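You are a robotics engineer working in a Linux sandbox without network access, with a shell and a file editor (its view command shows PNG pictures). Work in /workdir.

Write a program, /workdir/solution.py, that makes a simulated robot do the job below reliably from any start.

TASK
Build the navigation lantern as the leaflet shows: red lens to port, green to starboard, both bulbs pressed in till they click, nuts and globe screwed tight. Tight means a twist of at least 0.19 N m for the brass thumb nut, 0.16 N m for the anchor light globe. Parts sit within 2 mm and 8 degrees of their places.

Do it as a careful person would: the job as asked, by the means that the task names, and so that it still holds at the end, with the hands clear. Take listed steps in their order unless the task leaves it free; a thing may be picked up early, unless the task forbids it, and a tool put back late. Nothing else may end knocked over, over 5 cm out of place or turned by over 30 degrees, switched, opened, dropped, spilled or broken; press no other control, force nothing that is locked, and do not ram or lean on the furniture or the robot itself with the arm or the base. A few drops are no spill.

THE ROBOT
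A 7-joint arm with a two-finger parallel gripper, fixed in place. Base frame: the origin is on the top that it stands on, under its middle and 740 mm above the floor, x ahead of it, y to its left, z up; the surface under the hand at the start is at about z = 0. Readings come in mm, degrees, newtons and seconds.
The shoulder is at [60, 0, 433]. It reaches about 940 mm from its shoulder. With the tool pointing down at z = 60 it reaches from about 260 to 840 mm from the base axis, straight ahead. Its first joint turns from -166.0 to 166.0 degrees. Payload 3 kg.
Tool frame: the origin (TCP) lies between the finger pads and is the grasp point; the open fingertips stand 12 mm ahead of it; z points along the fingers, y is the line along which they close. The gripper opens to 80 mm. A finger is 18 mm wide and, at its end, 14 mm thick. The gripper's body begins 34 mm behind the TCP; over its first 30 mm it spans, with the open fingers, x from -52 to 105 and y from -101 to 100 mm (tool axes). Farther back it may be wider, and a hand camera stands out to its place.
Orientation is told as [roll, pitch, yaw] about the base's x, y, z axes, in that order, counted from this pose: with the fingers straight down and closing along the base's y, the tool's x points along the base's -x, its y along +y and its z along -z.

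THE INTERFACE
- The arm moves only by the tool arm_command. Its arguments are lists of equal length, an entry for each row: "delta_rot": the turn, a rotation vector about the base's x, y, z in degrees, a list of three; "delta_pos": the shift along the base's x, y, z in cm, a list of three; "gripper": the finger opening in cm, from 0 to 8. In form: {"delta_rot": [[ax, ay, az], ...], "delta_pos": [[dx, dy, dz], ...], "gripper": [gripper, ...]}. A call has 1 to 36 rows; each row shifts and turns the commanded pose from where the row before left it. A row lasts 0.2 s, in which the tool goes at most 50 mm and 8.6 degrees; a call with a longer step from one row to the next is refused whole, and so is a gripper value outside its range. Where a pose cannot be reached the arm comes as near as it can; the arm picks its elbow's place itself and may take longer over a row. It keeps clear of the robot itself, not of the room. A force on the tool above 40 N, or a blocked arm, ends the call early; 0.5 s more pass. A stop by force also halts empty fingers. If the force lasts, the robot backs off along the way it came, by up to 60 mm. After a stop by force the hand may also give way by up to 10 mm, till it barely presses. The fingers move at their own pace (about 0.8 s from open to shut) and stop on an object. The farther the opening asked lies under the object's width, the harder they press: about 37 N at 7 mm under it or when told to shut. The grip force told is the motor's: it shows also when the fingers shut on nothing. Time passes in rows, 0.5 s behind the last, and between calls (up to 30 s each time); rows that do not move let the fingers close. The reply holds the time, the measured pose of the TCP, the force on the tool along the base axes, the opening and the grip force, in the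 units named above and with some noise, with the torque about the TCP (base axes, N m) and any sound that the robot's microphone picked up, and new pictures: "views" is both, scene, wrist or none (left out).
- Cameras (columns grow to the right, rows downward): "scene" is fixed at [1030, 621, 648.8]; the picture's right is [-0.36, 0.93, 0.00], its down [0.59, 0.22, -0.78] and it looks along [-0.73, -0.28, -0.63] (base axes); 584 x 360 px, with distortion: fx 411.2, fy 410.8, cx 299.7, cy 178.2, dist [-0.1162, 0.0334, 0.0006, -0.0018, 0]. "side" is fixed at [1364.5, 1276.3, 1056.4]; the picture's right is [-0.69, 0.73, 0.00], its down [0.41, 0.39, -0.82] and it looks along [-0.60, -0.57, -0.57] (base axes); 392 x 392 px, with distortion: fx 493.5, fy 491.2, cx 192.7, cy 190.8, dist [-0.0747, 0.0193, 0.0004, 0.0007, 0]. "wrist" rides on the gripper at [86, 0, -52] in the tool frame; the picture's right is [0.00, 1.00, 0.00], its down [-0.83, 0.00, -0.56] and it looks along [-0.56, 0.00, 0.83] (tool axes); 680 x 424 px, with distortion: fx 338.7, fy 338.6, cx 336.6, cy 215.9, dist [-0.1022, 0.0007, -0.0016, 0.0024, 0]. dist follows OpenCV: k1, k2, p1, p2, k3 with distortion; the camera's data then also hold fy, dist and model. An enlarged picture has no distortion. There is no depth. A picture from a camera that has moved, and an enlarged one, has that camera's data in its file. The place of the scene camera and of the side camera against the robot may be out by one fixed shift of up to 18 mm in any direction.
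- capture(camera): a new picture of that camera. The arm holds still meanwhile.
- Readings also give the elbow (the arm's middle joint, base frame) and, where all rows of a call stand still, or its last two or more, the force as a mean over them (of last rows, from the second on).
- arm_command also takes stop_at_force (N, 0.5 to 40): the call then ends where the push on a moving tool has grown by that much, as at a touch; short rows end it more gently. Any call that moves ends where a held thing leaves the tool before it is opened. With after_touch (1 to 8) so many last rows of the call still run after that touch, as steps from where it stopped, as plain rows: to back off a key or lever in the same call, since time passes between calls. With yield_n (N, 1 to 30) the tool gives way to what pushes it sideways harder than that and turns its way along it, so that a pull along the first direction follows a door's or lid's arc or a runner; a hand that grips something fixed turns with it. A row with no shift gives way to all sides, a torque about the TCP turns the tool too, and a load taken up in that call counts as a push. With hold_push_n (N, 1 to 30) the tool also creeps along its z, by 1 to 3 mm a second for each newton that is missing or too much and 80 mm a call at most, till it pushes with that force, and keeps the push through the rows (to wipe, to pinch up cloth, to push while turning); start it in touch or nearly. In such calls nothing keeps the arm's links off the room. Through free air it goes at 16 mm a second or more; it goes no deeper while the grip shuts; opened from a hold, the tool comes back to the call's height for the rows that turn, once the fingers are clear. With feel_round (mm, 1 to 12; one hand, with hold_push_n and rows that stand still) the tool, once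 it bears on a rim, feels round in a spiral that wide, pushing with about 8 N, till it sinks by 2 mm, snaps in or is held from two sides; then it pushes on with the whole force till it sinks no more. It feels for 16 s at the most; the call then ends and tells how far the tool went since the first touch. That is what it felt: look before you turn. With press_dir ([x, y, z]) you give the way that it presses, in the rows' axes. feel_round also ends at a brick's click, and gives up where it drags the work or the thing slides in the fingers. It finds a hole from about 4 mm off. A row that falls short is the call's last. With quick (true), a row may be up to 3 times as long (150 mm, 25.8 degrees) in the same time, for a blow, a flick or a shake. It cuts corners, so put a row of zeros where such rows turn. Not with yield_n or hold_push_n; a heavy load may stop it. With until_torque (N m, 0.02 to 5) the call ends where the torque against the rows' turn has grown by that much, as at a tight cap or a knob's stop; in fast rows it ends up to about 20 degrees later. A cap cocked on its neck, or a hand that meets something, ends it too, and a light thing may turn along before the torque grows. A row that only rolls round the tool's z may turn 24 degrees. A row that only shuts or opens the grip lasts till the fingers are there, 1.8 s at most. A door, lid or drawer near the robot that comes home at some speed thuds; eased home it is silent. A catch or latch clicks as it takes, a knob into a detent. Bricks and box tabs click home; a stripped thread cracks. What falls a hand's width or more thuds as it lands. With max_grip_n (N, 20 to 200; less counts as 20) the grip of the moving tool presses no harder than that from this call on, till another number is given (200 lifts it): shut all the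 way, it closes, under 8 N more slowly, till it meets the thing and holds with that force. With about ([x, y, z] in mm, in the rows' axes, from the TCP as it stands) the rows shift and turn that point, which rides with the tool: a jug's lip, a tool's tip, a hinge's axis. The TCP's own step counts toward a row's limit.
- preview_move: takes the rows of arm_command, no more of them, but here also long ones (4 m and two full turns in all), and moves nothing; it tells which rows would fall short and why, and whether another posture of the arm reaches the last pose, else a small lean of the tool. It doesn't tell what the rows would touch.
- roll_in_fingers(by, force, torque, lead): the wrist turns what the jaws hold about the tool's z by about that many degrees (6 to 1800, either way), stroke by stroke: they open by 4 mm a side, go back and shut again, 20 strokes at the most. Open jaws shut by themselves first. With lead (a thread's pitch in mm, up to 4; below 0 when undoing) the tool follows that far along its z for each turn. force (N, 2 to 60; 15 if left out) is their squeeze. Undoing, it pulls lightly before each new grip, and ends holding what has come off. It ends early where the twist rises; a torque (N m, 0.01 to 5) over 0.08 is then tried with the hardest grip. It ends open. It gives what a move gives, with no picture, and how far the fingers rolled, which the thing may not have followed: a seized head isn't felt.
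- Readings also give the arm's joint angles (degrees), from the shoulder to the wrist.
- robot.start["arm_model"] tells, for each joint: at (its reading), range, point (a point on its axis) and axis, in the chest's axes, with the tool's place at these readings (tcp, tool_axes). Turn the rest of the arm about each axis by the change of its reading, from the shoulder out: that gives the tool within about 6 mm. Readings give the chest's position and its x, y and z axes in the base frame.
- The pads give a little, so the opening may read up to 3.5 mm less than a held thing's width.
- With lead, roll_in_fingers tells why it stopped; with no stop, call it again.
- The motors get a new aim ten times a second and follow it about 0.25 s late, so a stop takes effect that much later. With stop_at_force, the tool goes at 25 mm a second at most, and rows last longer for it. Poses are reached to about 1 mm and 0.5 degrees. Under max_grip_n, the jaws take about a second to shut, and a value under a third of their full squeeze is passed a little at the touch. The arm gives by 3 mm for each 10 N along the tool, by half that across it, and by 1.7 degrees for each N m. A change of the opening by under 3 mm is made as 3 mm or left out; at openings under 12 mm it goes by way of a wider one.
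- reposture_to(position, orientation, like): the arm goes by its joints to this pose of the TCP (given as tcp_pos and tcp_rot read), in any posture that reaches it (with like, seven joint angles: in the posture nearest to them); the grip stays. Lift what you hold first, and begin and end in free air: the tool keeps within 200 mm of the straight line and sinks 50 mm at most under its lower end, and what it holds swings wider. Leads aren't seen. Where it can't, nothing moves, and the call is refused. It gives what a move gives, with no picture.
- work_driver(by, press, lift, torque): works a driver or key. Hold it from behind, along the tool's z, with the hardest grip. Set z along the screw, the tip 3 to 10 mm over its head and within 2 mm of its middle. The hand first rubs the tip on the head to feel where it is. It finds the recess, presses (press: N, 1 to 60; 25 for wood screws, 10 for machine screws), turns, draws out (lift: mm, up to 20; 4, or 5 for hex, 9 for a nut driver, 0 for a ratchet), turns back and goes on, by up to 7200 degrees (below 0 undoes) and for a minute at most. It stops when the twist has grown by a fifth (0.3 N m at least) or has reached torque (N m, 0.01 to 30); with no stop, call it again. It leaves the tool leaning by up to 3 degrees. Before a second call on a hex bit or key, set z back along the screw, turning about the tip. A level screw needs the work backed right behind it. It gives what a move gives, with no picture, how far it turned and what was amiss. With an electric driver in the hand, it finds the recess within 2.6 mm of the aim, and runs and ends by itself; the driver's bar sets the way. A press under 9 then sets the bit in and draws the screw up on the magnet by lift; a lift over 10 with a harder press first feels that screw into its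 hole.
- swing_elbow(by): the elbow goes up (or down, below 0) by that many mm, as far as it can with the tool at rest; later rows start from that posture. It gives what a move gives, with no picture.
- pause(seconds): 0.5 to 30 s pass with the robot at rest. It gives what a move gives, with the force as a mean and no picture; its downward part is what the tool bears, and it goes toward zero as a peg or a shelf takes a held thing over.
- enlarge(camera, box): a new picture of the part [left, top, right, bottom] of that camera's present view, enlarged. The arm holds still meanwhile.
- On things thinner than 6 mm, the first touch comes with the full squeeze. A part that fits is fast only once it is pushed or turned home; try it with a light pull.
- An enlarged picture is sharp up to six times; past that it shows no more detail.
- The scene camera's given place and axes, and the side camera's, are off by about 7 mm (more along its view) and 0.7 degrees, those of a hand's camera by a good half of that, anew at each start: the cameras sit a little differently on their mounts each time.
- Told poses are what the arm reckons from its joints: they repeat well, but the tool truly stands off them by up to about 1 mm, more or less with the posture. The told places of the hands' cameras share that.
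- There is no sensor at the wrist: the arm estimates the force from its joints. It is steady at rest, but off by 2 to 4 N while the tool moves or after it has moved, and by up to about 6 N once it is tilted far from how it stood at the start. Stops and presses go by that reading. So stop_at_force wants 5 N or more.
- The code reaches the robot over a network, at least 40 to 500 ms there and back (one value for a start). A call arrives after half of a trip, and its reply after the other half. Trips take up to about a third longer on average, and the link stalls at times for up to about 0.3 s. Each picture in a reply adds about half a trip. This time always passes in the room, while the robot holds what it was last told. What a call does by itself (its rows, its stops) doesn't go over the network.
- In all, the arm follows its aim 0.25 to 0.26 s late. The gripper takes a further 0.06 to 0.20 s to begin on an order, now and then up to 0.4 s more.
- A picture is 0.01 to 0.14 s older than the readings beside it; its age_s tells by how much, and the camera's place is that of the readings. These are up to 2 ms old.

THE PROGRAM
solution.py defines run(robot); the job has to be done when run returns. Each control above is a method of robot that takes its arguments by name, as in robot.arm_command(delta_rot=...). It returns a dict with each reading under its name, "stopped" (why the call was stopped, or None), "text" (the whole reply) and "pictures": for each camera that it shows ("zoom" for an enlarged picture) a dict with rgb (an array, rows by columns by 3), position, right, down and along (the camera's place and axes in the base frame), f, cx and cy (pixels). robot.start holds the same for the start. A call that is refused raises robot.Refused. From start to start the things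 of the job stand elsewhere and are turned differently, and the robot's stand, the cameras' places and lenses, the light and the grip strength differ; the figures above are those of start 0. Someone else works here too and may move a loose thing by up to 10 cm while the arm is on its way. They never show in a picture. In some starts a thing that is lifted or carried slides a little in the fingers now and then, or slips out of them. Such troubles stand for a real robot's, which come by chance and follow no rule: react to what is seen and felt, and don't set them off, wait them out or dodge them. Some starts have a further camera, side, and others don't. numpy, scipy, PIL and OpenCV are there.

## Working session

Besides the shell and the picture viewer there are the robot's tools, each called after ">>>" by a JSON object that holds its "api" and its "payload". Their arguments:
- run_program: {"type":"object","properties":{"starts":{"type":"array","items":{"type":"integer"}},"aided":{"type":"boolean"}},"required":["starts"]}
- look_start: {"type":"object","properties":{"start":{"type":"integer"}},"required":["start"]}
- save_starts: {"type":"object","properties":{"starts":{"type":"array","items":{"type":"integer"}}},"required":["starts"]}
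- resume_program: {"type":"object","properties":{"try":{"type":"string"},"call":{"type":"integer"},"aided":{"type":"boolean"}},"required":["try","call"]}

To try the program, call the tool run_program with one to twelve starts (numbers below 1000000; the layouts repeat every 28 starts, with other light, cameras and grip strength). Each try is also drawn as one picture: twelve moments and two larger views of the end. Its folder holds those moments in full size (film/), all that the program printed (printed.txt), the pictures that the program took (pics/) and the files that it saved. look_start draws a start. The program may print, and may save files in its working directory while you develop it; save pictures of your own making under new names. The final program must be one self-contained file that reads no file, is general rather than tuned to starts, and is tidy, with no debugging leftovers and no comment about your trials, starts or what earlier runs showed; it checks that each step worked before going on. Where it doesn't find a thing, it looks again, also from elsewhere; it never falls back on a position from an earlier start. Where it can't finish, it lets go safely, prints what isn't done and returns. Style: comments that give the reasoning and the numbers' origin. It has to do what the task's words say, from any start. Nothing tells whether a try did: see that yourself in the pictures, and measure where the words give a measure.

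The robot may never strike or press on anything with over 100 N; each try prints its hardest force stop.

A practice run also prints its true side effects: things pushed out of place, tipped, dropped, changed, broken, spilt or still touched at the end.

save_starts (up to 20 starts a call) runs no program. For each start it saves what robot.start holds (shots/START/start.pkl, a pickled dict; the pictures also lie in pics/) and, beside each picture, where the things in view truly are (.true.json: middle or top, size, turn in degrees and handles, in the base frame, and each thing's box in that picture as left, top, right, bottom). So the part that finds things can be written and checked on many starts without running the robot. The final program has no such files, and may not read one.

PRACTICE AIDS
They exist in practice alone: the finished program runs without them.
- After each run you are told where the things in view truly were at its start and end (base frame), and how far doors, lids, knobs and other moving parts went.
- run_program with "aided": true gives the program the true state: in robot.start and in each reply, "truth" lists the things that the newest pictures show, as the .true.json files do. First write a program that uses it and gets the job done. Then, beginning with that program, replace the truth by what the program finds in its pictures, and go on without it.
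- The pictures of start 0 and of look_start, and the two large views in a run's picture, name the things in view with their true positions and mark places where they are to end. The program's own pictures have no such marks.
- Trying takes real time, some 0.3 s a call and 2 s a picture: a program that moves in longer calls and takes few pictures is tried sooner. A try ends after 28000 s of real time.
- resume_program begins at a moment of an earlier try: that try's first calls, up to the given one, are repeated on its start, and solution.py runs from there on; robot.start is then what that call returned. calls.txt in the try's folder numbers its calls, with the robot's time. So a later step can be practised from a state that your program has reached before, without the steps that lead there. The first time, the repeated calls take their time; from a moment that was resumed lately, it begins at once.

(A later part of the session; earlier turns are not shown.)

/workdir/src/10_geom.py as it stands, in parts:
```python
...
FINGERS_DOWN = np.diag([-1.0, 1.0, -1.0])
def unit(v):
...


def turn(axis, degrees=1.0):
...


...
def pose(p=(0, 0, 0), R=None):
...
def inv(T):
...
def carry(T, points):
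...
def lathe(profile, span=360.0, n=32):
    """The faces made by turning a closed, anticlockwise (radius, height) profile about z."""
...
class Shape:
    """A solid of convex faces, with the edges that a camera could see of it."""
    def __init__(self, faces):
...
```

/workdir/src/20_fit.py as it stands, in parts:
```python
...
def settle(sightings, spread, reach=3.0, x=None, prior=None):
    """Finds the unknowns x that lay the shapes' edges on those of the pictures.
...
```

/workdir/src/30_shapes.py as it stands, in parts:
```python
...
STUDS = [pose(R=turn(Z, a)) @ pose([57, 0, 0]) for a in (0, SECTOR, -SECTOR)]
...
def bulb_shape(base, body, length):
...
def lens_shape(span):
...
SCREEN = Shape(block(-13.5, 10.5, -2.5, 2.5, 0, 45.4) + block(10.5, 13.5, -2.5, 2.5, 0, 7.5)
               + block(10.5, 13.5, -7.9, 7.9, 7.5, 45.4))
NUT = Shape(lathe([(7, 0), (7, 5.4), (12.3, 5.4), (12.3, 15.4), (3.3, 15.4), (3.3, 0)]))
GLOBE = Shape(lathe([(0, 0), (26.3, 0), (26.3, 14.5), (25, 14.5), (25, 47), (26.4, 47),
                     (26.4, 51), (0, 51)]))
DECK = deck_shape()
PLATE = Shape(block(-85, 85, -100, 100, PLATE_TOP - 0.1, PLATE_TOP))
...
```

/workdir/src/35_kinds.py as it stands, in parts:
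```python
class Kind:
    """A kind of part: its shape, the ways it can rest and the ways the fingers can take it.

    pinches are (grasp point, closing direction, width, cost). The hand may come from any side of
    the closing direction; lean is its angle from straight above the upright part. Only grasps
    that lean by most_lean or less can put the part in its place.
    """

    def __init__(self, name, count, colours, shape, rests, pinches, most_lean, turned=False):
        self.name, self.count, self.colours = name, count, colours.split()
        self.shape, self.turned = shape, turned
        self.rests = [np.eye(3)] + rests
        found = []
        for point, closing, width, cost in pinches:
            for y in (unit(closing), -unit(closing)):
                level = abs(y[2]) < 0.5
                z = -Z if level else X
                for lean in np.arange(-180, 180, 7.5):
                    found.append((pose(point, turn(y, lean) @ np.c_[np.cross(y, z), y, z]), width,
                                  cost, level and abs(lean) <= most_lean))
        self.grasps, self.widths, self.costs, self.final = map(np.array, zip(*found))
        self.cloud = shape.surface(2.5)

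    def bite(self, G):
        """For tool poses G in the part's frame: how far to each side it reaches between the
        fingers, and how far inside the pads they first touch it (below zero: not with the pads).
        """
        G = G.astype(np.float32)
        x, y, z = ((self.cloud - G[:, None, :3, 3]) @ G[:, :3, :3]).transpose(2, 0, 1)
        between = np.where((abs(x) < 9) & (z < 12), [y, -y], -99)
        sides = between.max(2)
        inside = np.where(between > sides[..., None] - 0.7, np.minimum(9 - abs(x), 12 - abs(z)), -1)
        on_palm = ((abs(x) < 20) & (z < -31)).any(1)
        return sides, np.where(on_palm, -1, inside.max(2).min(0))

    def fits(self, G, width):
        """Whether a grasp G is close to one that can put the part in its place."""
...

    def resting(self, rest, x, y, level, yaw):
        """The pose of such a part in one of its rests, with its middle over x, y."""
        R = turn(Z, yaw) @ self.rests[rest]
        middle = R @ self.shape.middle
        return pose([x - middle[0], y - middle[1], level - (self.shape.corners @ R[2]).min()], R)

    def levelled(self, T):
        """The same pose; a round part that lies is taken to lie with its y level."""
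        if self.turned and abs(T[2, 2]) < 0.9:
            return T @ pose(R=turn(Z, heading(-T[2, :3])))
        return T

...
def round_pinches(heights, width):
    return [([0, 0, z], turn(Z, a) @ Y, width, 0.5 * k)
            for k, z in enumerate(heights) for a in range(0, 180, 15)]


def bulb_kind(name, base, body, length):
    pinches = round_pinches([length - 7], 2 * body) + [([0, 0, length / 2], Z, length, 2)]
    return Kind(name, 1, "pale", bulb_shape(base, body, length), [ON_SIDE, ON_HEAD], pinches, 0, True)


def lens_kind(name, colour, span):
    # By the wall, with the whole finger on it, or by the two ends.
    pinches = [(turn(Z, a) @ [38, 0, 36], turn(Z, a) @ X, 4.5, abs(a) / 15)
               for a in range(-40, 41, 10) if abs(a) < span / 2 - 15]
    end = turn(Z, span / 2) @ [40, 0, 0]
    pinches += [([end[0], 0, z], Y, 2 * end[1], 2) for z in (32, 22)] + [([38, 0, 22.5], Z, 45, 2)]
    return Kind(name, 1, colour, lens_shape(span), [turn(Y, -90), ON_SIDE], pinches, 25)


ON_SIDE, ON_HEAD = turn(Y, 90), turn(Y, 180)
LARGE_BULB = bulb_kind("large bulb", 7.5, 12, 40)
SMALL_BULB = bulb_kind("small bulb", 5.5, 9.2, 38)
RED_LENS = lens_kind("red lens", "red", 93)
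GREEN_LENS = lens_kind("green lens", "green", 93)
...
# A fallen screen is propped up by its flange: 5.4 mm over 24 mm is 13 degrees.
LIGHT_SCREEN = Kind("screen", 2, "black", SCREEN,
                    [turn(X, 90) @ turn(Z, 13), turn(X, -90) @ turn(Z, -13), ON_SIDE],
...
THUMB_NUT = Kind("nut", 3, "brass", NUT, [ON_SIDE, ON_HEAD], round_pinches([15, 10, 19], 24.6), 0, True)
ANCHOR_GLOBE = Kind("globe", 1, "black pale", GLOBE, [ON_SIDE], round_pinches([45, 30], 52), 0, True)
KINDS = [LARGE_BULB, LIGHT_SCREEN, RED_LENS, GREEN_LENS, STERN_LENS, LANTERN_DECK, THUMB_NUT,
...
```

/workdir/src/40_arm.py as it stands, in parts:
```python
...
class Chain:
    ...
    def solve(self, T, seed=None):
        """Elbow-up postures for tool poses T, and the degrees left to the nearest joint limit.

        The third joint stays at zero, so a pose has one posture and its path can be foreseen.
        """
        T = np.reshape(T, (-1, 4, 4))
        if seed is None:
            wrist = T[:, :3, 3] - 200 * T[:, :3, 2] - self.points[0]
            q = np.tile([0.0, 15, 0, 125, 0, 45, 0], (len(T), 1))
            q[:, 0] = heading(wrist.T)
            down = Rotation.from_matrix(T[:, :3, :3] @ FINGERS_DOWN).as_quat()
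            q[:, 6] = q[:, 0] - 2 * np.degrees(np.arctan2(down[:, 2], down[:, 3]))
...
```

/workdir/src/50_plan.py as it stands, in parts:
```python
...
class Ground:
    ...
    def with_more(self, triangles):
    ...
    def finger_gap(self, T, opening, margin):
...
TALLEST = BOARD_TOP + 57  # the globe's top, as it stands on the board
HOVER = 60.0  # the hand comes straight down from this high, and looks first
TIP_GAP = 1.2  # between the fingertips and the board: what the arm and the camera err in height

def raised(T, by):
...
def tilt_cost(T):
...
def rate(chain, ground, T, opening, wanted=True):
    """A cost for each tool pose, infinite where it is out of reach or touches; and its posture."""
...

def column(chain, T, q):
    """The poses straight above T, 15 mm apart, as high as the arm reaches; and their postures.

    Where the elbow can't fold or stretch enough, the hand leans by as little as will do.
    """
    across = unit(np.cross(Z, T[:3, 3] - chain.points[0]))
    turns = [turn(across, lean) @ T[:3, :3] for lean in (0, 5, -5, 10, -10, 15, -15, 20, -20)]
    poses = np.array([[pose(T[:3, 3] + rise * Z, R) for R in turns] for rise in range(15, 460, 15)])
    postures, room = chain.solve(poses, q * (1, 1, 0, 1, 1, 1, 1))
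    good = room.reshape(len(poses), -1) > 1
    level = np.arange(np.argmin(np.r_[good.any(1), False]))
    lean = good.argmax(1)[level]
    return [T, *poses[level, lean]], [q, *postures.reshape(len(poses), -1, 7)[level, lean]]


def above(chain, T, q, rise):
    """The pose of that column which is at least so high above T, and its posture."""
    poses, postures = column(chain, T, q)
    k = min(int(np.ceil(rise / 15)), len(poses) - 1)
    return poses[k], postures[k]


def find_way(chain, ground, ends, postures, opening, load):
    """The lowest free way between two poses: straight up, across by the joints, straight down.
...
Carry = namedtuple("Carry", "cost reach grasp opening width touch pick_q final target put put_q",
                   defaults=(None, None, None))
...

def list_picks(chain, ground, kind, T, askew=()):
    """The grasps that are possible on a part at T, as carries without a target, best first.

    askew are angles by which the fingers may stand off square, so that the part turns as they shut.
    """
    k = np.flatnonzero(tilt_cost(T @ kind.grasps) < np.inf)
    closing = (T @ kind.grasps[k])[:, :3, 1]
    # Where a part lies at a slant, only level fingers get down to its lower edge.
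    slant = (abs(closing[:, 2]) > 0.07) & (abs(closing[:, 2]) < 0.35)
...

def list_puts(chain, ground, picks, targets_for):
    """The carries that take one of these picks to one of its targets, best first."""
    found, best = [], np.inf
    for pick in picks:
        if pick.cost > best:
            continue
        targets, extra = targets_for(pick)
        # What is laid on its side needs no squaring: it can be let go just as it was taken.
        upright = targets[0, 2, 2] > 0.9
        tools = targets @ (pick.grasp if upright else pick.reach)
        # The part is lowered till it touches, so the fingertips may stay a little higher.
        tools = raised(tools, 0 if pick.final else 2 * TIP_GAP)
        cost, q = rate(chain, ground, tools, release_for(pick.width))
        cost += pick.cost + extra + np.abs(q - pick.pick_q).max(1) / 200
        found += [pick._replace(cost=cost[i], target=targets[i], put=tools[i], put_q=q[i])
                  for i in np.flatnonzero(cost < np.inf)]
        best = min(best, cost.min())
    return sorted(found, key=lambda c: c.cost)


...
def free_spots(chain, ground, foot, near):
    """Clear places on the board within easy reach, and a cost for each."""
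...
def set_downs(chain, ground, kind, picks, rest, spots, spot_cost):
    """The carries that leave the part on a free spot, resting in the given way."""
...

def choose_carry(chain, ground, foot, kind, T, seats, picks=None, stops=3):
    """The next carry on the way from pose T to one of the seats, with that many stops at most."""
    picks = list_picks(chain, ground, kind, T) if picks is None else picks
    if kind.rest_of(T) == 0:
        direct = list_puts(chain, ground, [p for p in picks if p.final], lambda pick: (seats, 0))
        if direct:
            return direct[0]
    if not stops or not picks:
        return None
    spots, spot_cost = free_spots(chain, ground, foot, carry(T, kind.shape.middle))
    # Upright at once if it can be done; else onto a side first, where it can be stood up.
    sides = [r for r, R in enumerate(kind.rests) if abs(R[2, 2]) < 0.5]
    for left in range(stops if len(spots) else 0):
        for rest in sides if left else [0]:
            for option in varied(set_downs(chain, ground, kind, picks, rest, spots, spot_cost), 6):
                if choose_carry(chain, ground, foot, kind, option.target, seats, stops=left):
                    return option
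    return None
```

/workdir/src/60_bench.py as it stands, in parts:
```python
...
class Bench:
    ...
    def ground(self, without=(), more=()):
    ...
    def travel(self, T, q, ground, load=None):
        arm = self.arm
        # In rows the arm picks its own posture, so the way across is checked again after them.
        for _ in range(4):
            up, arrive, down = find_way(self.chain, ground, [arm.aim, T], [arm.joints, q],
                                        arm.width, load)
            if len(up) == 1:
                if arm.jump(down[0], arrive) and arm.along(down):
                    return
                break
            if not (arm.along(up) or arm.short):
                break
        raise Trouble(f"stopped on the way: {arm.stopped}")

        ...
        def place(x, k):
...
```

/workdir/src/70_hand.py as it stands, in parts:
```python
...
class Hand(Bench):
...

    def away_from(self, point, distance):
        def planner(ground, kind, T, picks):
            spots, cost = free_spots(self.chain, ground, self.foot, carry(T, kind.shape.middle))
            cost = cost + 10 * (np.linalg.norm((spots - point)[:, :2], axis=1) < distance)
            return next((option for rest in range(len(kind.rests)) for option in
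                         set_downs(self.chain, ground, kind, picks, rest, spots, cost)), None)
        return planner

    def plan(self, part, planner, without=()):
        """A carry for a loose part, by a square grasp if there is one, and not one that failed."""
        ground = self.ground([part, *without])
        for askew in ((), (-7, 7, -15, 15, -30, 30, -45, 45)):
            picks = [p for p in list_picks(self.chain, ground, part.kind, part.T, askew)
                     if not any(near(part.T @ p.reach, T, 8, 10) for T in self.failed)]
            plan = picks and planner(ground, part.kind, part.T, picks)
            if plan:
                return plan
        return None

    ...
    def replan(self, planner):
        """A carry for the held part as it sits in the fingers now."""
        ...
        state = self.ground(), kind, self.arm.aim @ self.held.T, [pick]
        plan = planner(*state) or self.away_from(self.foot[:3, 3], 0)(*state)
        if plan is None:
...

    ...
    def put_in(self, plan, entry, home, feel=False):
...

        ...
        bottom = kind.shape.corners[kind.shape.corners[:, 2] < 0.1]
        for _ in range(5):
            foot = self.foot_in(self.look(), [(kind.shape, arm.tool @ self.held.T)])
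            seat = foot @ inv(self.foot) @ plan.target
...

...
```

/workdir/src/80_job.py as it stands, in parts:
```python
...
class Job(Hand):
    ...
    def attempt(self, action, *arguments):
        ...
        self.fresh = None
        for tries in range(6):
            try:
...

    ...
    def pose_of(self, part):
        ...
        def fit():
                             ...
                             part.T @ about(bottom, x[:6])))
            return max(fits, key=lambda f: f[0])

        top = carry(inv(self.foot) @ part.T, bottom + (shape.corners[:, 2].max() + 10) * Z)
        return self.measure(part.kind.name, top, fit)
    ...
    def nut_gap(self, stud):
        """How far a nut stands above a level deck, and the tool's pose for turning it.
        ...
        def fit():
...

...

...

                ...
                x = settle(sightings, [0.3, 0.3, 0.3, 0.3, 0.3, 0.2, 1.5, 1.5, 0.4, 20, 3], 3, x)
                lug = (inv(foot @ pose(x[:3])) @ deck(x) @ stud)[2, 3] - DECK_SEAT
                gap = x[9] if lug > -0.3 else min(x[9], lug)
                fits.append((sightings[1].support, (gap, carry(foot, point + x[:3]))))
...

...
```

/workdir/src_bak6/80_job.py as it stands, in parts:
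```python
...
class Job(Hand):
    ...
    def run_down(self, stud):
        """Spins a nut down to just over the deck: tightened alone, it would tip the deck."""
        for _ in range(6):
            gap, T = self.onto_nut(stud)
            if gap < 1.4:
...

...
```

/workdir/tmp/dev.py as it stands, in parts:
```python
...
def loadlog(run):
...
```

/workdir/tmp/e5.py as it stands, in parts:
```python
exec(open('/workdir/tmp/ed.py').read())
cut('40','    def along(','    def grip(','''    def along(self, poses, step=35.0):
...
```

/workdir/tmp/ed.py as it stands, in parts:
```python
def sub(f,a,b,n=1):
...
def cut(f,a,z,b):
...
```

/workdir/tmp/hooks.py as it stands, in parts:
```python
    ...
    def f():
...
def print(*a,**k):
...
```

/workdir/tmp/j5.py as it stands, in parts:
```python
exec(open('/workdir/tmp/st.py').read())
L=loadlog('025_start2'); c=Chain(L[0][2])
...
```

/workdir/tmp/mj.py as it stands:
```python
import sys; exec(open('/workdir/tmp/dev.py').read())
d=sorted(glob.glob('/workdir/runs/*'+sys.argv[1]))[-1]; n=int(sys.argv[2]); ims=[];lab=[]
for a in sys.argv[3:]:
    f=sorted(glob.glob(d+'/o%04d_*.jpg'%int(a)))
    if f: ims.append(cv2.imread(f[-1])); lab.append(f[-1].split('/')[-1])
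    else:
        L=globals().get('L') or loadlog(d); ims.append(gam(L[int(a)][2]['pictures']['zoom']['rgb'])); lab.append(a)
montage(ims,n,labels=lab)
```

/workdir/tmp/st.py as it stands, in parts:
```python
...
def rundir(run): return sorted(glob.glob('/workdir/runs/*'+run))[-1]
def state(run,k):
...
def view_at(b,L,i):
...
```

```bash
cd /workdir && cp -r src src_bak7 && grep -c SLID runs/029_start*/trace.txt; grep SLID runs/029_start6/trace.txt | head; cat tmp/ed.py; sed -n 1,209p src/20_fit.py
```

```text
runs/029_start2/trace.txt:3
runs/029_start3/trace.txt:1
runs/029_start4/trace.txt:3
runs/029_start6/trace.txt:5
   # inhand large bulb 0.97 [-0.5  0.1  1.2 -0.1 -2.6 -0.4] w 23.0 SLID
   # inhand globe 0.70 [ 2.9 -0.  -0.4 -0.8 -1.8 -1. ] w 53.3 SLID
   # inhand globe 0.75 [  2.1   0.2   1.    0.8 -10.3   2.1] w 53.2 SLID
   # inhand globe 0.71 [ 0.8 -0.1 -0.5 -0.3 -2.3  0. ] w 53.2 SLID
   # inhand globe 0.73 [ 0.2  0.2 -0.   0.5 -0.6 -0.4] w 53.2 SLID
def sub(f,a,b,n=1):
    f='/workdir/'+(f if '/' in f else __import__('glob').glob('/workdir/src/'+f+'*')[0][9:])
    s=open(f).read(); assert s.count(a)>=1,(f,a[:60]); open(f,'w').write(s.replace(a,b) if n==0 else s.replace(a,b,n))
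def cut(f,a,z,b):
    "replace from the start of a up to (not including) z by b"
    f='/workdir/'+(f if '/' in f else __import__('glob').glob('/workdir/src/'+f+'*')[0][9:])
    s=open(f).read(); i=s.index(a); j=s.index(z,i) if z else len(s); open(f,'w').write(s[:i]+b+s[j:])


# ---------------------------------------------------------------------------------------------
# Fitting shapes to the edges in pictures
# ---------------------------------------------------------------------------------------------

class View:
    """A picture, and the pose of the camera that took it."""

    def __init__(self, picture, width=80.0):
        self.rgb = np.ascontiguousarray(picture["rgb"][..., :3])
        self.size = np.array(self.rgb.shape[1::-1])
        self.f = np.array([picture["f"], picture.get("fy", picture["f"])])
        self.centre = np.array([picture["cx"], picture["cy"]])
        self.dist = np.array(picture.get("dist", np.zeros(5)), float)
        axes = np.c_[picture["right"], picture["down"], picture["along"]]
        self.told = pose(picture["position"], Rotation.from_matrix(axes).as_matrix())
        self.camera = self.told
        self.tool, self.width = None, width
        self.smooth = cv2.GaussianBlur(self.rgb.astype(np.float32), (0, 0), 0.7)

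    def pixels(self, q):
        """Where points in the camera's frame fall in the picture (OpenCV's lens model)."""
        x, y = (q[..., i] / np.maximum(q[..., 2], 1.0) for i in (0, 1))
        if self.dist.any():
            k1, k2, p1, p2, k3 = self.dist[:5]
            r2 = np.minimum(x * x + y * y, 2.5)
            k = 1 + r2 * (k1 + r2 * (k2 + r2 * k3))
            x, y = (x * k + 2 * p1 * x * y + p2 * (r2 + 2 * x * x),
                    y * k + 2 * p2 * x * y + p1 * (r2 + 2 * y * y))
        return np.stack([x, y], -1) * self.f + self.centre

    def project(self, points):
        return self.pixels(carry(inv(self.camera), points))

    def nearer(self, T, shape, by):
        """A shape's pose moved toward the camera. Glare and blur make a shape look larger or
        smaller, and so nearer or farther, than it is: a fit leaves that to an unknown of its own.
        """
        return shifted(T, by * unit(self.camera[:3, 3] - carry(T, shape.middle)))

    def within(self, uv, border=0.0):
        return ((uv >= border) & (uv <= self.size - 1 - border)).all(-1)

    def rays(self, uv):
        K = np.array([[self.f[0], 0, self.centre[0]], [0, self.f[1], self.centre[1]], [0, 0, 1]])
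        xy = cv2.undistortPoints(np.asarray(uv, float).reshape(-1, 1, 2), K, self.dist)[:, 0]
        return np.c_[xy, np.ones(len(xy))] @ self.camera[:3, :3].T

    def on_level(self, uv, z):
        """The points at height z that these pixels show."""
        d, eye = self.rays(uv), self.camera[:3, 3]
        return eye + d * ((z - eye[2]) / np.minimum(d[:, 2], -1e-3))[:, None]

    def sample(self, uv, image=None):
        uv = np.asarray(uv, np.float32)
        return cv2.remap(self.smooth if image is None else image, uv[..., 0], uv[..., 1],
                         cv2.INTER_LINEAR, borderMode=cv2.BORDER_REPLICATE)

    def mask(self, shape, T):
        """The pixels that a shape at pose T covers, in a picture without distortion."""
        out = np.zeros(self.rgb.shape[:2], np.uint8)
        for q in moved(shape.faces, inv(self.camera) @ T):
            ahead = q[:, 2] - 10
            if ahead.min() < 0:
                # Cut the face off just in front of the camera.
                kept = []
                for i in range(len(q)):
                    if ahead[i - 1] * ahead[i] < 0:
                        kept.append(q[i] + (q[i - 1] - q[i]) * ahead[i] / (ahead[i] - ahead[i - 1]))
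                    if ahead[i] >= 0:
                        kept.append(q[i])
                q = np.array(kept)
            if len(q):
                cv2.fillConvexPoly(out, np.round(self.pixels(q) * 8).astype(np.int32), 1, shift=3)
        return out


def covered(points, triangles, gap=0.6):
    """Which points (camera frame) have a triangle more than gap mm in front of them."""
    a, b, c = triangles.transpose(1, 0, 2)
    n = np.cross(b - a, c - a)
    level = (n * a).sum(1)
    a, b, c, n, level = (v[level < 0] for v in (a, b, c, n, level))
    d = unit(points)
    hit = (d @ np.cross(a, b).T <= 0) & (d @ np.cross(b, c).T <= 0) & (d @ np.cross(c, a).T <= 0)
    reach = level / np.minimum(d @ n.T, -1e-9)
    return (hit & (reach < np.linalg.norm(points, axis=1)[:, None] - gap)).any(1)


def visible_edges(view, shape, T, blockers=(), count=260):
    """Points along the edges in sight of a shape at pose T in the camera's frame.

    Gives them in the shape's frame, with the edge's direction and whether it is the outline.
    """
    eye = inv(T)[:3, 3]
    left = ((eye - shape.start) * shape.left).sum(1) > 0
    right = ((eye - shape.start) * shape.right).sum(1) > 0
    rim = left != right
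    k = np.flatnonzero(rim | (left & right & shape.crease))
    start, run = shape.start[k], shape.end[k] - shape.start[k]
    length = np.linalg.norm(np.cross(run, unit(start - eye)), axis=1)
    ends = np.cumsum(length)
    at = (np.arange(2 * count) + 0.5) / (2 * count) * ends[-1]
    j = np.searchsorted(ends, at)
    points = start[j] + run[j] * (1 - (ends[j] - at) / length[j])[:, None]
    along = unit(run[j]) * np.where(left[k[j]], 1, -1)[:, None]
    q = carry(T, points)
    keep = view.within(view.pixels(q), 4) & (q[:, 2] > 20)
    own = carry(T, shape.triangles)
    keep[keep] = ~covered(q[keep], own)
    here = carry(T, shape.middle)
    for other, U in blockers:
        there = carry(U, other.middle)
        aside = np.linalg.norm(there - here * np.clip(there @ here / (here @ here), 0, 1))
        if aside < shape.radius + other.radius:
            keep[keep] = ~covered(q[keep], carry(U, other.triangles), 0.0)
    points, along, q, rim = points[keep], along[keep], q[keep], rim[k[j]][keep]
    outward = unit(np.cross(q, along @ T[:3, :3].T))
    rim[rim] = ~covered((q + 0.3 * outward)[rim], own, -1e4)
    return points, along, rim


def edge_candidates(view, uv, normal, reach, keep=4):
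    """The strongest colour steps within reach pixels across an edge: offsets and strengths."""
    s = np.arange(-np.ceil(reach) - 2, np.ceil(reach) + 2.1, 0.5)
    line = uv[:, None] + s[None, :, None] * normal[:, None]
    side = 1.5 * normal[:, None, ::-1] * (1, -1)
    colour = (view.sample(line - side) + view.sample(line) + view.sample(line + side)) / 3
    rise = colour[:, 4:] - colour[:, :-4]
    step = np.linalg.norm(rise, axis=2)
    before, here, after = step[:, :-2], step[:, 1:-1], step[:, 2:]
    # A step counts for more in the dark, where the same shapes differ by fewer grey levels.
    strength = np.linalg.norm(11 * rise / np.sqrt(colour[:, 2:-2] + 12), axis=2)[:, 1:-1]
    peak = np.where((here > before) & (here >= after) & view.within(line[:, 3:-3], 1), strength, 0)
    offset = s[3:-3] + 0.25 * (before - after) / np.minimum(before - 2 * here + after, -1e-6)
    best = np.argsort(-peak, axis=1)[:, :keep]
    return np.take_along_axis(offset, best, 1), np.take_along_axis(peak, best, 1)


class Sighting:
    """One shape in one view; place(x) is its pose in the camera's frame for the unknowns x."""

    def __init__(self, view, shape, place, blockers=(), inner=0.4, count=260):
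        self.view, self.shape, self.place = view, shape, place
        self.blockers, self.inner, self.count = blockers, inner, count
        self.support = self.seen = 0.0

    def match(self, x, reach):
        view, T = self.view, self.place(x)
        self.points, along, self.rim = visible_edges(view, self.shape, T, self.blockers, self.count)
        if self.inner == 0:
            self.points, along, self.rim = (v[self.rim] for v in (self.points, along, self.rim))
        self.seen = len(self.points)
        if self.seen:
            self.uv = view.pixels(carry(T, self.points))
            ahead = view.pixels(carry(T, self.points + 0.05 * along)) - self.uv
            self.normal = unit(ahead)[:, ::-1] * (-1, 1)
            self.scale = view.f[0] / np.median(carry(T, self.points)[:, 2])
            self.offsets, steps = edge_candidates(view, self.uv, self.normal,
                                                  max(3.0, reach * self.scale))
            # Soft shadows and grain give steps under about 5; a real edge gives 15 and more.
            self.worth = steps ** 3 / (steps ** 3 + 11.0 ** 3) * (0.7 + 0.3 * np.tanh(steps / 60))

    def moved_by(self, x):
        return ((self.view.pixels(carry(self.place(x), self.points)) - self.uv) * self.normal).sum(1)

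    def equations(self, x, blur):
        """Weighted rows that pull each edge point toward the steps near it."""
        here = self.moved_by(x)
        sigma = max(0.8, blur * self.scale)
        miss = self.offsets - here[:, None]
        weight = self.worth * np.exp(-0.5 * (miss / sigma) ** 2)
        best = weight.argmax(1)[:, None]
        miss, weight = (np.take_along_axis(v, best, 1)[:, 0] for v in (miss, weight))
        near = np.abs(self.offsets - here[:, None]) < max(1.5, 0.45 * self.scale)
        backed = (self.worth * near).max(1) > 0.3
        self.support = backed[self.rim].mean() if self.rim.any() else backed.mean()
        # Neighbouring points err together, so a whole outline counts as about 60 readings.
        weight = weight * np.where(self.rim, 1.0, self.inner) * 60 / self.count
        J = np.array([self.moved_by(x + 0.01 * e) - here for e in np.eye(len(x))]).T / 0.01
        w = np.sqrt(weight) / max(0.4, 0.5 * sigma)
        return J * w[:, None], miss * w


def settle(sightings, spread, reach=3.0, x=None, prior=None):
    """Finds the unknowns x that lay the shapes' edges on those of the pictures.

    spread is how far each unknown may be from zero, reach how far (mm) the edges may be off at
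    first. The search narrows step by step. prior(x) gives further misses, in standard deviations.
    """
    spread = np.asarray(spread, float)
    x = np.zeros(len(spread)) if x is None else np.array(x, float)
    blur = reach / 2
    while True:
        for s in sightings:
            s.match(x, 2.5 * blur)
        for _ in range(3):
            rows = [s.equations(x, blur) for s in sightings if s.seen]
            rows.append((np.diag(1 / spread), -x / spread))
            if prior is not None:
                here = prior(x)
                J = np.array([prior(x + 0.01 * e) - here for e in np.eye(len(x))]).T / 0.01
                rows.append((J, -here))
            J, miss = np.vstack([r[0] for r in rows]), np.concatenate([r[1] for r in rows])
            x = x + np.linalg.lstsq(J, miss, rcond=None)[0]
        if blur < 0.16:
            return x
        blur *= 0.6
```

```bash
cd /workdir && for r in 6 4 2; do echo start $r; W=200 ./trc 029_start$r | awk '/LOOK/{n=$1} /# gap/{printf "%s:%s(%s) ", n,$3,$5} /r: \[0.0,0.0,-?[0-9.]*\],g: 0.0\}|r: \[0.0,0.0,-?[0-9.]*\],g: 0.0,until/{match($0,/r: \[0.0,0.0,-?[0-9.]*/); s=substr($0,RSTART+12,RLENGTH-12); printf "[%.2f] ", s/360} /DONE (8|9|1[0-6])/{print "|" $3}'; done
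```

```text
start 6
335:6.07(0.85) [-0.71] [-0.71] [-0.71] [-0.71] [-0.71] [-0.71] [-0.71] 365:1.30(0.93) [-0.67] 377:0.56(0.90) |8
409:5.16(0.88) [-0.69] [-0.69] [-0.69] [-0.69] [-0.69] [-0.69] 438:1.44(0.88) [-0.40] [-0.40] 453:0.47(0.94) |9
487:5.20(0.98) [-0.70] [-0.70] [-0.70] [-0.70] [-0.70] [-0.70] 516:-0.38(0.90) [0.44] [0.44] 533:1.83(0.94) [-0.57] [-0.57] 548:-0.34(0.87) [0.42] [0.42] 565:1.53(0.96) [-0.44] [-0.44] 580:1.06(0.93) [-0.45] 592:0.54(0.85) |10
597:0.51(0.92) [-0.63] [-0.63] [-0.78] |11
616:0.12(0.91) [-0.43] [-0.43] [-0.78] |12
634:0.40(0.96) [-0.58] [-0.58] [-0.78] |13
652:-0.33(0.82) [-0.75] [-0.78] |14
667:-0.46(0.87) [-0.75] [-0.78] |15
682:-0.37(0.91) [-0.75] [-0.78] |16
start 4
[0.00] 339:6.04(0.89) [-0.71] [-0.71] [-0.71] [-0.71] [-0.71] [-0.71] [-0.71] 370:0.99(0.88) |8
406:5.09(0.94) [-0.68] [-0.68] [-0.68] [-0.68] [-0.68] [-0.68] 435:1.58(0.89) [-0.46] [-0.46] 450:0.49(0.98) |9
485:5.32(0.94) [-0.71] [-0.71] [-0.71] [-0.71] [-0.71] [-0.71] 514:0.89(0.88) |10
519:1.51(0.98) [-0.75] [-0.75] [-0.75] [-0.78] |11
540:0.21(0.96) [-0.48] [-0.48] [-0.78] |12
559:1.06(0.93) [-0.60] [-0.60] [-0.60] [-0.78] |13
580:-0.48(0.88) [-0.75] [-0.78] |14
595:-0.86(0.86) [-0.75] [-0.78] |15
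610:-0.12(0.93) [-0.75] [-0.78] |16
start 2
353:6.15(0.92) [-0.72] [-0.72] [-0.72] [-0.72] [-0.72] [-0.72] [-0.72] 383:1.19(0.97) [-0.57] 395:0.58(0.98) |8
428:5.38(0.92) [-0.72] [-0.72] [-0.72] [-0.72] [-0.72] [-0.72] 455:-0.48(0.89) [0.49] [0.49] 473:3.12(0.89) [-0.77] [-0.77] [-0.77] 494:-0.69(0.87) [0.60] [0.60] 513:0.48(0.95) |9
|NOT
```

```bash
cd /workdir && python tmp/mj.py 029_start6 2 487 516 533 548 565 592
```

```text
(no output)
```

View /workdir/tmp/m.png

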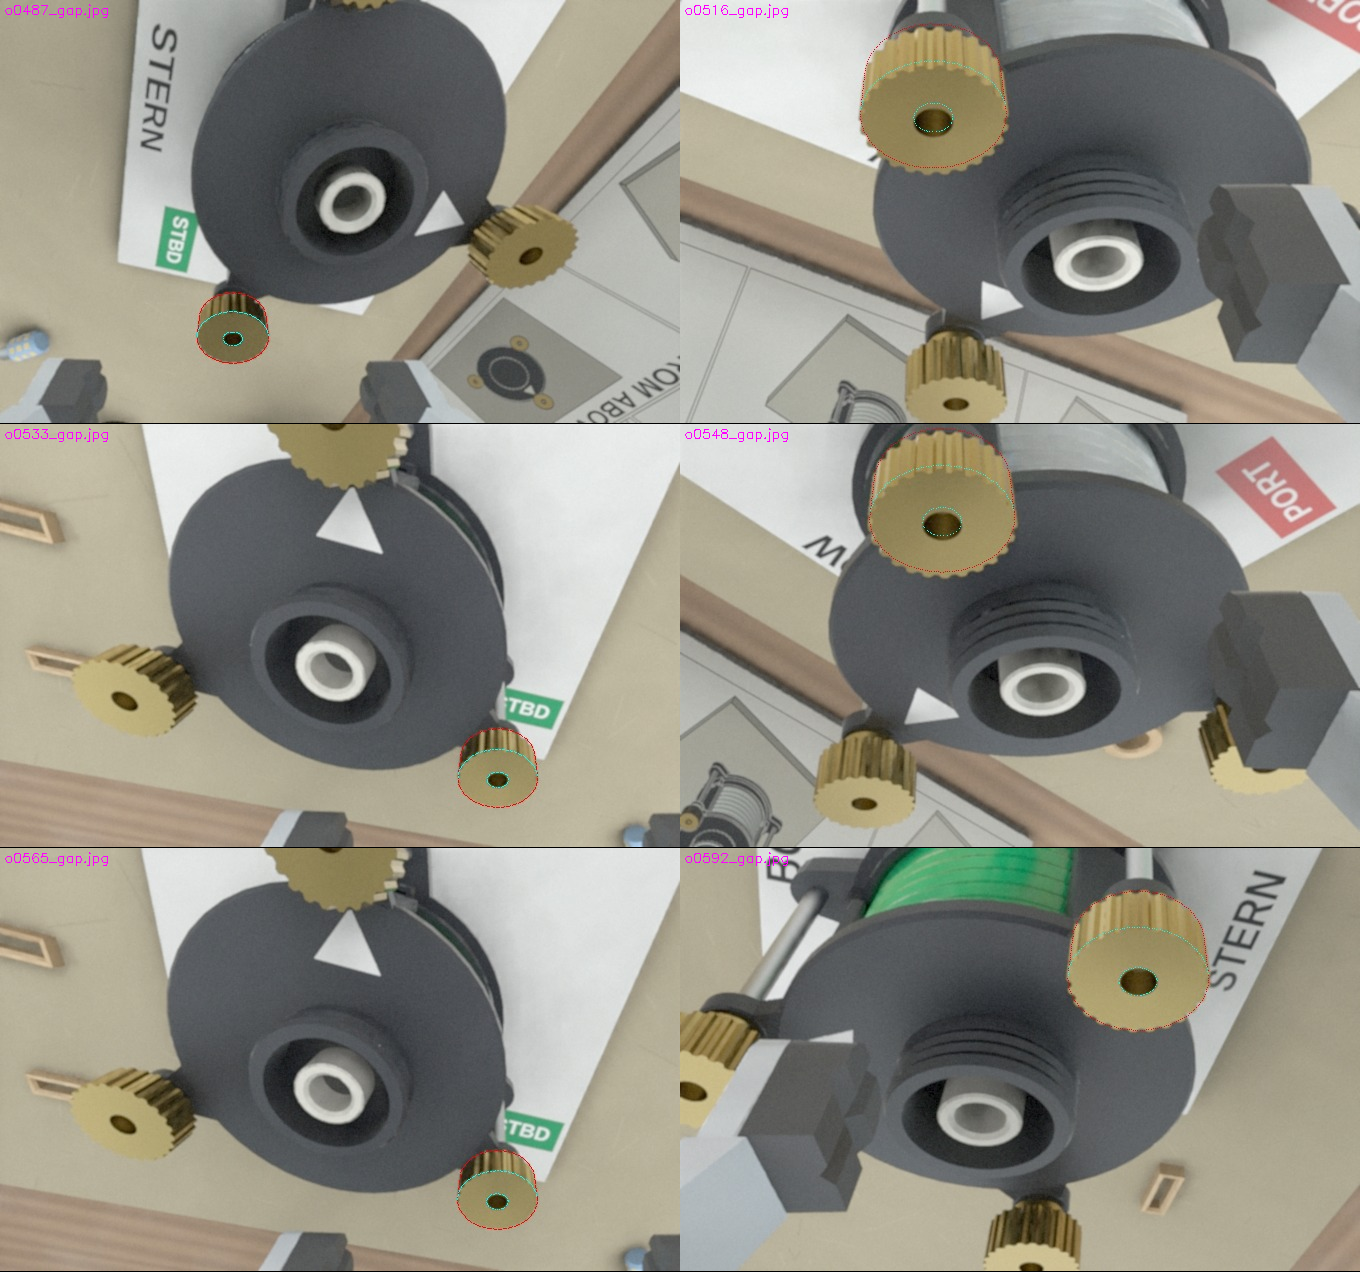

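```bash
cd /workdir && cat > tmp/q4.py <<'E'
exec(open('/workdir/tmp/st.py').read())
import inspect,textwrap
src=open('/workdir/src/80_job.py').read()
src=src.replace("gap = x[9] if lug > -0.3 else min(x[9], lug)","gap = (round(x[9],2),round(lug,2),round(x[10],1))")
exec(src)
for run in ('029_start6','029_start4','029_start2'):
    L=loadlog(run); n=0; k=0; out=[]
    for l in open(rundir(run)+'/trace.txt'):
        if l[0].isdigit(): n=int(l.split()[0])
        elif 'STATE' in l: k=int(l.split()[2])
        elif '# gap' in l:
            b=state(run,k); calls=[n-2,n]
            b.look=lambda *a: view_at(b,L,calls.pop(0)); b.measure=lambda name,p,fit:(fit()[1],np.eye(3))
            g,_=b.nut_gap(STUDS[(k-8)%3]); out.append('%d:%s'%(k,'/'.join(str(float(v)) for v in g)))
    print(run,' '.join(out),flush=True)
E
python tmp/q4.py
```

```text
029_start6 8:6.07/-0.06/1.7 8:1.3/0.02/-2.4 8:0.56/0.27/0.3 9:5.15/0.06/1.6 9:1.44/-0.08/1.0 9:0.47/-0.12/-0.0 10:5.2/-0.02/-0.5 10:0.84/-0.38/1.6 10:1.83/0.03/0.5 10:0.7/-0.34/2.4 10:1.53/0.06/0.3 10:1.06/-0.11/0.8 10:0.54/-0.16/2.0 11:0.51/0.16/-0.7 12:0.12/0.55/1.5 13:0.4/0.3/-1.4 14:-0.33/0.03/1.6 15:-0.46/-0.22/2.0 16:-0.37/-0.02/-1.3
029_start4 8:6.06/0.27/1.6 8:0.99/0.11/1.7 9:5.09/-0.17/2.3 9:1.58/-0.04/0.8 9:0.49/-0.07/-0.3 10:5.32/0.28/0.6 10:0.89/-0.28/2.0 11:1.51/0.26/-1.1 12:0.21/0.48/-0.2 13:1.06/1.14/0.7 14:-0.48/0.1/1.7 15:-0.86/-0.29/2.9 16:-0.12/0.15/-1.0
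029_start2 8:6.15/0.43/0.5 8:1.19/0.23/-0.3 8:0.58/0.12/-1.5 9:5.37/-0.15/0.6 9:0.68/-0.49/2.1 9:3.23/-0.19/-2.6 9:-0.69/-0.42/2.3 9:0.48/-0.15/0.9
```

```bash
cd /workdir && cat > tmp/e1.py <<'E'
exec(open('/workdir/tmp/ed.py').read())
# globe
cut('30','GLOBE = Shape(','DECK = deck_shape','''GLOBE = Shape(lathe([(21.2, 0), (26.6, 0), (26.6, 14.5), (25, 14.5), (25, 47), (26.4, 47),
                     (26.4, 51), (22, 53.2), (14, 55.1), (0, 56), (0, 47), (23, 47), (23, 14.5),
                     (21.2, 14.5)]))
''')
sub('35','''ANCHOR_GLOBE = Kind("globe", 1, "black pale", GLOBE, [ON_SIDE], round_pinches([45, 30], 52), 0, True)''',
'''# The globe is taken by its glass, so that its wider cap rests on the pads if it slides.
ANCHOR_GLOBE = Kind("globe", "black pale", GLOBE, [ON_SIDE, ON_HEAD], round_pinches([34, 27], 50),
                    0, True)''')
sub('35','''    def __init__(self, name, count, colours, shape, rests, pinches, most_lean, turned=False):
        self.name, self.count, self.colours = name, count, colours.split()
''','''    def __init__(self, name, colours, shape, rests, pinches, most_lean, turned=False):
        self.name, self.colours = name, colours.split()
''')
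sub('35','''    pinches are (grasp point, closing direction, width, cost). The hand may come from any side of
    the closing direction; lean is its angle from straight above the upright part. Only grasps
    that lean by most_lean or less can put the part in its place.
''','''    The hand may come at a pinch from any side of its closing direction; lean is its angle from
    straight above the upright part. Only grasps that lean by most_lean or less can put the part
    in its place. turned says that it is round.
''')
sub('35','class Kind:','''Pinch = namedtuple("Pinch", "point closing width cost leans", defaults=[np.arange(-180, 180, 7.5)])


class Kind:''')
sub('35','for point, closing, width, cost in pinches:','for point, closing, width, cost, leans in pinches:')
sub('35','for lean in np.arange(-180, 180, 7.5):','for lean in leans:')
sub('35','''        between = np.where((abs(x) < 9) & (z < 12), [y, -y], -99)
''','''        # Behind the pads the fingers stand back by more than 2.5 mm.
        between = np.where((abs(x) < 9) & (z < 12), [y, -y] - 2.5 * (z < -10), -99)
''')
sub('35','return [([0, 0, z], turn(Z, a) @ Y, width, 0.5 * k)','return [Pinch([0, 0, z], turn(Z, a) @ Y, width, 0.5 * k)')
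cut('35','def bulb_kind','ON_SIDE, ON_HEAD =','''def bulb_kind(name, base, body, length):
    pinches = round_pinches([length - 7], 2 * body) + [Pinch([0, 0, length / 2], Z, length, 2)]
    return Kind(name, "pale", bulb_shape(base, body, length), [ON_SIDE, ON_HEAD], pinches, 0, True)


def lens_kind(name, colour, span):
    # By the wall, with the whole finger on it. The square pads turn a curved wall till it is in
    # line with their nearer side, so the hand must lean by well under 45 degrees.
    pinches = [Pinch(turn(Z, a) @ [38, 0, 36], turn(Z, a) @ X, 4.5, abs(a) / 15,
                     np.arange(-37.5, 38, 7.5)) for a in range(-40, 41, 10) if abs(a) < span / 2 - 15]
    # Or by the two ends, or by the top and the bottom.
    end = turn(Z, span / 2) @ [40, 0, 0]
    pinches += [Pinch([end[0], 0, z], Y, 2 * end[1], 2) for z in (32, 22)]
    pinches += [Pinch([38, 0, 22.5], Z, 45, 2)]
    return Kind(name, colour, lens_shape(span), [turn(Y, -90), ON_SIDE], pinches, 25)


''')
cut('35','LIGHT_SCREEN = Kind','# The globe is taken','''LIGHT_SCREEN = Kind("screen", "black", SCREEN,
                    [turn(X, 90) @ turn(Z, 13), turn(X, -90) @ turn(Z, -13), ON_SIDE],
                    [Pinch([-2.5, 0, 37], Y, 5, 0), Pinch([0, 0, 35], X, 27, 1.5),
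                     Pinch([0, 0, 23], X, 27, 2)], 25)
LANTERN_DECK = Kind("deck", "black pale", DECK, [], round_pinches([19.5], 40), 0)
THUMB_NUT = Kind("nut", "brass", NUT, [ON_SIDE, ON_HEAD], round_pinches([15, 10, 19], 24.6), 0, True)
''')
# column
cut('50','def column(','def above(','''def column(chain, T, q):
    """The poses above T, 15 mm apart, as high as the arm reaches; and their postures.

    Near the robot the hand draws away from its base once it is over the loose parts. Where the
    elbow can't fold or stretch enough, the hand leans by as little as will do.
    """
    out = (T[:3, 3] - chain.points[0]) * (1, 1, 0)
    rise = np.arange(15, 460, 15)
    away = np.minimum(rise, T[2, 3] + rise - TALLEST - 15).clip(0, max(0, NEAR_BASE - norm(out)))
    places = T[:3, 3] + rise[:, None] * Z + away[:, None] * unit(out)
    turns = [turn(unit(np.cross(Z, out)), lean) @ T[:3, :3]
             for lean in (0, 5, -5, 10, -10, 15, -15, 20, -20)]
    poses = np.array([[pose(p, R) for R in turns] for p in places])
    # In rows the arm swings its elbow as it needs, so either its posture or the plain one will do.
    (kept, room), (plain, plain_room) = chain.solve(poses, q), chain.solve(poses)
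    postures = np.where(room[:, None] > 1, kept, plain).reshape(len(poses), -1, 7)
    good = np.maximum(room, plain_room).reshape(len(poses), -1) > 1
    level = np.arange(np.argmin(np.r_[good.any(1), False]))
    lean = good.argmax(1)[level]
    return [T, *poses[level, lean]], [q, *postures[level, lean]]


''')
sub('50','''TIP_GAP = 1.2 ''','''NEAR_BASE = 185.0  # nearer to the first axis than this, the open fingers may meet the base
TIP_GAP = 1.2 ''')
sub('50','norm(out)))','np.linalg.norm(out)))')
sub('40','''        The third joint stays at zero, so a pose has one posture and its path can be foreseen.''',
'''        The third joint stays as in the seed, or at zero, so a pose has one posture and its path
        can be foreseen.''')
sub('60','for _ in range(4):\n            up, arrive','for _ in range(9):\n            up, arrive')
# picks
cut('50','def list_picks(','def list_puts(','''def variants(square, awkward):
    """Ways to depart from square grasps: for each its grasp's index, a turn and a shift.

    Awkward ones stand off square, so that the part turns as the fingers shut, or hold back, so
    that only the pads' ends take it.
    """
    k, closing, none = np.arange(len(square)), square[:, :3, 1], np.zeros((len(square), 3))
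    # Where a part lies at a slant, only level fingers get down to its lower edge.
    slant = (abs(closing[:, 2]) > 0.07) & (abs(closing[:, 2]) < 0.35)
    level = np.degrees(np.cross(closing, unit(closing * (1, 1, 0))))
    ways = [(k, none, none), (k[slant], level[slant], none[slant])]
    if awkward:
        ways += [(k, none + side * a * Z, none) for a in (7, 15, 30, 45) for side in (-1, 1)]
        ways += [(k, none, by * np.cross(closing, Z)) for by in (-7, -4, 4, 7)]
    return map(np.concatenate, zip(*ways))


def list_picks(chain, ground, kind, T, awkward=False):
    """The grasps that are possible on a part at T, as carries without a target, best first."""
    k = np.flatnonzero(tilt_cost(T @ kind.grasps) < np.inf)
    i, swing, shift = variants(T @ kind.grasps[k], awkward)
    k, off, back = k[i], np.linalg.norm(swing, axis=1), np.linalg.norm(shift, axis=1)
    square = T @ kind.grasps[k]
    square[:, :3, 3] += shift
    tools = square.copy()
    tools[:, :3, :3] = turn(swing) @ square[:, :3, :3]
    # 6 mm a side allow for what the camera and the arm err; 3 mm where that doesn't fit.
    crowded = ground.with_more(carry(T, kind.shape.triangles))
    span = kind.widths[k] + np.sin(np.radians(off)) * np.where(kind.widths[k] < 10, 18, 12)
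    wide, narrow = (np.clip(span + 2 * gap, 12, 80) for gap in (6, 3))
    wide_gap, narrow_gap = (crowded.finger_gap(tools, w, 2) for w in (wide, narrow))
    tight = wide_gap < np.minimum(narrow_gap - 2, 0)
    opening = np.where(tight, narrow, wide)
    # On a low part the hand stays up by as much as its fingertips need.
    lift = np.maximum(0, TIP_GAP - np.where(tight, narrow_gap, wide_gap))
    cost, q = rate(chain, crowded, raised(tools, lift), opening, lift < 15)
    cost += kind.costs[k] + lift / 4 + off / 8 + back / 3 + 2 * tight
    final = kind.final[k] & (lift < 3) & (off + back == 0)
    good = cost < np.inf
    width, square, tools, opening, lift, cost, q, final = (
        v[good] for v in (kind.widths[k], square, tools, opening, lift, cost, q, final))
    # On a very low one the fingertips go down till they touch.
    touch = (lift > 0) & (kind.bite(inv(T) @ raised(tools, lift))[1] < 4)
    reach, grasp = (inv(T) @ raised(t, lift - TIP_GAP * touch) for t in (tools, square))
    sides, bite = kind.bite(reach)
    good = bite > (3.5 if kind.turned and not awkward else 1.2)
    good &= (sides.max(0) < opening / 2 - 1.5) & (abs(kind.bite(grasp)[0].sum(0) - width) < 2)
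    good &= ground.finger_gap(raised(tools, lift), width, 1) > 0.5
    cost += np.maximum(0, 6 - bite) / 2 + touch
    return [Carry(cost[i], reach[i], grasp[i], opening[i], width[i], touch[i], q[i], final[i])
            for i in np.argsort(cost) if good[i]]


''')
sub('70','''        for askew in ((), (-7, 7, -15, 15, -30, 30, -45, 45)):
            picks = [p for p in list_picks(self.chain, ground, part.kind, part.T, askew)''','''        for awkward in (False, True):
            picks = [p for p in list_picks(self.chain, ground, part.kind, part.T, awkward)''')
# tumble
sub('50','def choose_carry(','''def tumbles(chain, ground, kind, pick, spots, spot_cost):
    """For a part so held that it can't be set down squarely: the carries that lower it till it
    touches, and leave it to settle. Nearly upright is best; else it should lie as low as it can.
    """
    turns = [turn(Z, yaw) @ turn([roll, lean, 0]) @ FINGERS_DOWN @ pick.grasp[:3, :3].T
             for yaw in range(0, 360, 45) for lean in range(-60, 61, 20) for roll in (-30, 0, 30)]
    targets = np.array([kind.standing(R, *p) for p in spots[:4] for R in turns])
    cost = (targets[:, 2, :3] @ kind.shape.middle + targets[:, 2, 3]) / 4 - 8 * targets[:, 2, 2]
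    cost += np.repeat(spot_cost[:4], len(turns))
    return list_puts(chain, ground, [pick._replace(final=False)], lambda _: (targets, cost))


def choose_carry(''')
cut('35','    def resting(','    def levelled','''    def standing(self, R, x, y, level):
        """The pose of such a part, turned by R, that touches this level with its middle over x, y."""
        middle = R @ self.shape.middle
        return pose([x - middle[0], y - middle[1], level - (self.shape.corners @ R[2]).min()], R)

    def resting(self, rest, x, y, level, yaw):
        return self.standing(turn(Z, yaw) @ self.rests[rest], x, y, level)

''')
cut('70','    def away_from(','    def plan(','''    def away_from(self, point, distance):
        def planner(ground, kind, T, picks):
            spots, cost = free_spots(self.chain, ground, self.foot, carry(T, kind.shape.middle))
            cost = cost + 10 * (np.linalg.norm((spots - point)[:, :2], axis=1) < distance)
            return next((option for rest in range(len(kind.rests)) for option in
                         set_downs(self.chain, ground, kind, picks, rest, spots, cost)), None)
        return planner

    def anyhow(self, ground, kind, T, picks):
        spots = free_spots(self.chain, ground, self.foot, carry(T, kind.shape.middle))
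        return next(iter(tumbles(self.chain, ground, kind, picks[0], *spots)), None)

''')
sub('70','plan = planner(*state) or self.away_from(self.foot[:3, 3], 0)(*state)','plan = planner(*state) or self.away_from(self.foot[:3, 3], 0)(*state) or self.anyhow(*state)')
# nut gap
cut('80','''                lug = (inv''','''            return max(fits, key=lambda f: f[0])

        (gap''','''                fits.append((sightings[1].support, (x[9], carry(foot, point + x[:3]))))
''')
sub('80','''        for _ in range(5):
            gap, T = self.nut_gap''','''        for _ in range(6):
            gap, T = self.nut_gap''')
sub('80','for tries in range(6):','for tries in range(10):')
E
python tmp/e1.py; grep -n "\.count\|def turn" -A3 src/*.py | grep -v "self.count\|count=" | head -30; cat src/10_geom.py | sed -n 1,75p
```

```text
src/10_geom.py:22:def turn(axis, degrees=1.0):
src/10_geom.py-23-    return Rotation.from_rotvec(np.radians(np.asarray(axis, float) * degrees)).as_matrix()
src/10_geom.py-24-
src/10_geom.py-25-
--
src/20_fit.py-147-        self.support = self.seen = 0.0
src/20_fit.py-148-
src/20_fit.py-149-    def match(self, x, reach):
--
src/20_fit.py-152-        if self.inner == 0:
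src/20_fit.py-153-            self.points, along, self.rim = (v[self.rim] for v in (self.points, along, self.rim))
src/20_fit.py-154-        self.seen = len(self.points)
--
src/20_fit.py-181-        J = np.array([self.moved_by(x + 0.01 * e) - here for e in np.eye(len(x))]).T / 0.01
src/20_fit.py-182-        w = np.sqrt(weight) / max(0.4, 0.5 * sigma)
src/20_fit.py-183-        return J * w[:, None], miss * w
--
src/80_job.py:188:    def turn_nut(self, T, by, grip):
src/80_job.py-189-        """Lowers the open fingers round a nut, and turns it by so many degrees."""
src/80_job.py-190-        self.arm.grip(34)
src/80_job.py-191-        if not self.arm.line(T, 5, stop_at_force=TOUCH):
import copy
import itertools
from collections import namedtuple

import cv2
import numpy as np
from scipy.spatial.transform import Rotation

# ---------------------------------------------------------------------------------------------
# Poses (4 x 4, millimetres) and shapes
# ---------------------------------------------------------------------------------------------

X, Y, Z = np.eye(3)
FINGERS_DOWN = np.diag([-1.0, 1.0, -1.0])


def unit(v):
    v = np.asarray(v, float)
    return v / np.maximum(np.linalg.norm(v, axis=-1, keepdims=True), 1e-12)


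def turn(axis, degrees=1.0):
    return Rotation.from_rotvec(np.radians(np.asarray(axis, float) * degrees)).as_matrix()


def rotvec(R):
    return np.degrees(Rotation.from_matrix(R[:3, :3]).as_rotvec())


def pose(p=(0, 0, 0), R=None):
    T = np.eye(4)
    T[:3, 3] = p
    if R is not None:
        T[:3, :3] = R
    return T


def inv(T):
    return pose(-T[:3, :3].T @ T[:3, 3], T[:3, :3].T)


def carry(T, points):
    return np.asarray(points, float) @ T[:3, :3].T + T[:3, 3]


def shifted(T, by):
    return pose(T[:3, 3] + by, T[:3, :3])


def twist(v):
    """A small motion: three shifts in mm, then three turns in degrees."""
    return pose(v[:3], turn(v[3:]))


def untwist(T):
    return np.r_[T[:3, 3], rotvec(T)]


def angle(a, b):
    return np.degrees(np.arccos(np.clip(np.dot(unit(a), unit(b)), -1, 1)))


def heading(v):
    return np.degrees(np.arctan2(v[1], v[0]))


def wrap(degrees):
    return (degrees + 180) % 360 - 180


def prism(outline, z0, z1):
    """The faces of an upright prism on a convex, anticlockwise outline."""
    low = [(x, y, z0) for x, y in outline]
    high = [(x, y, z1) for x, y in outline]
    sides = [[low[i - 1], low[i], high[i], high[i - 1]] for i in range(len(low))]
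```

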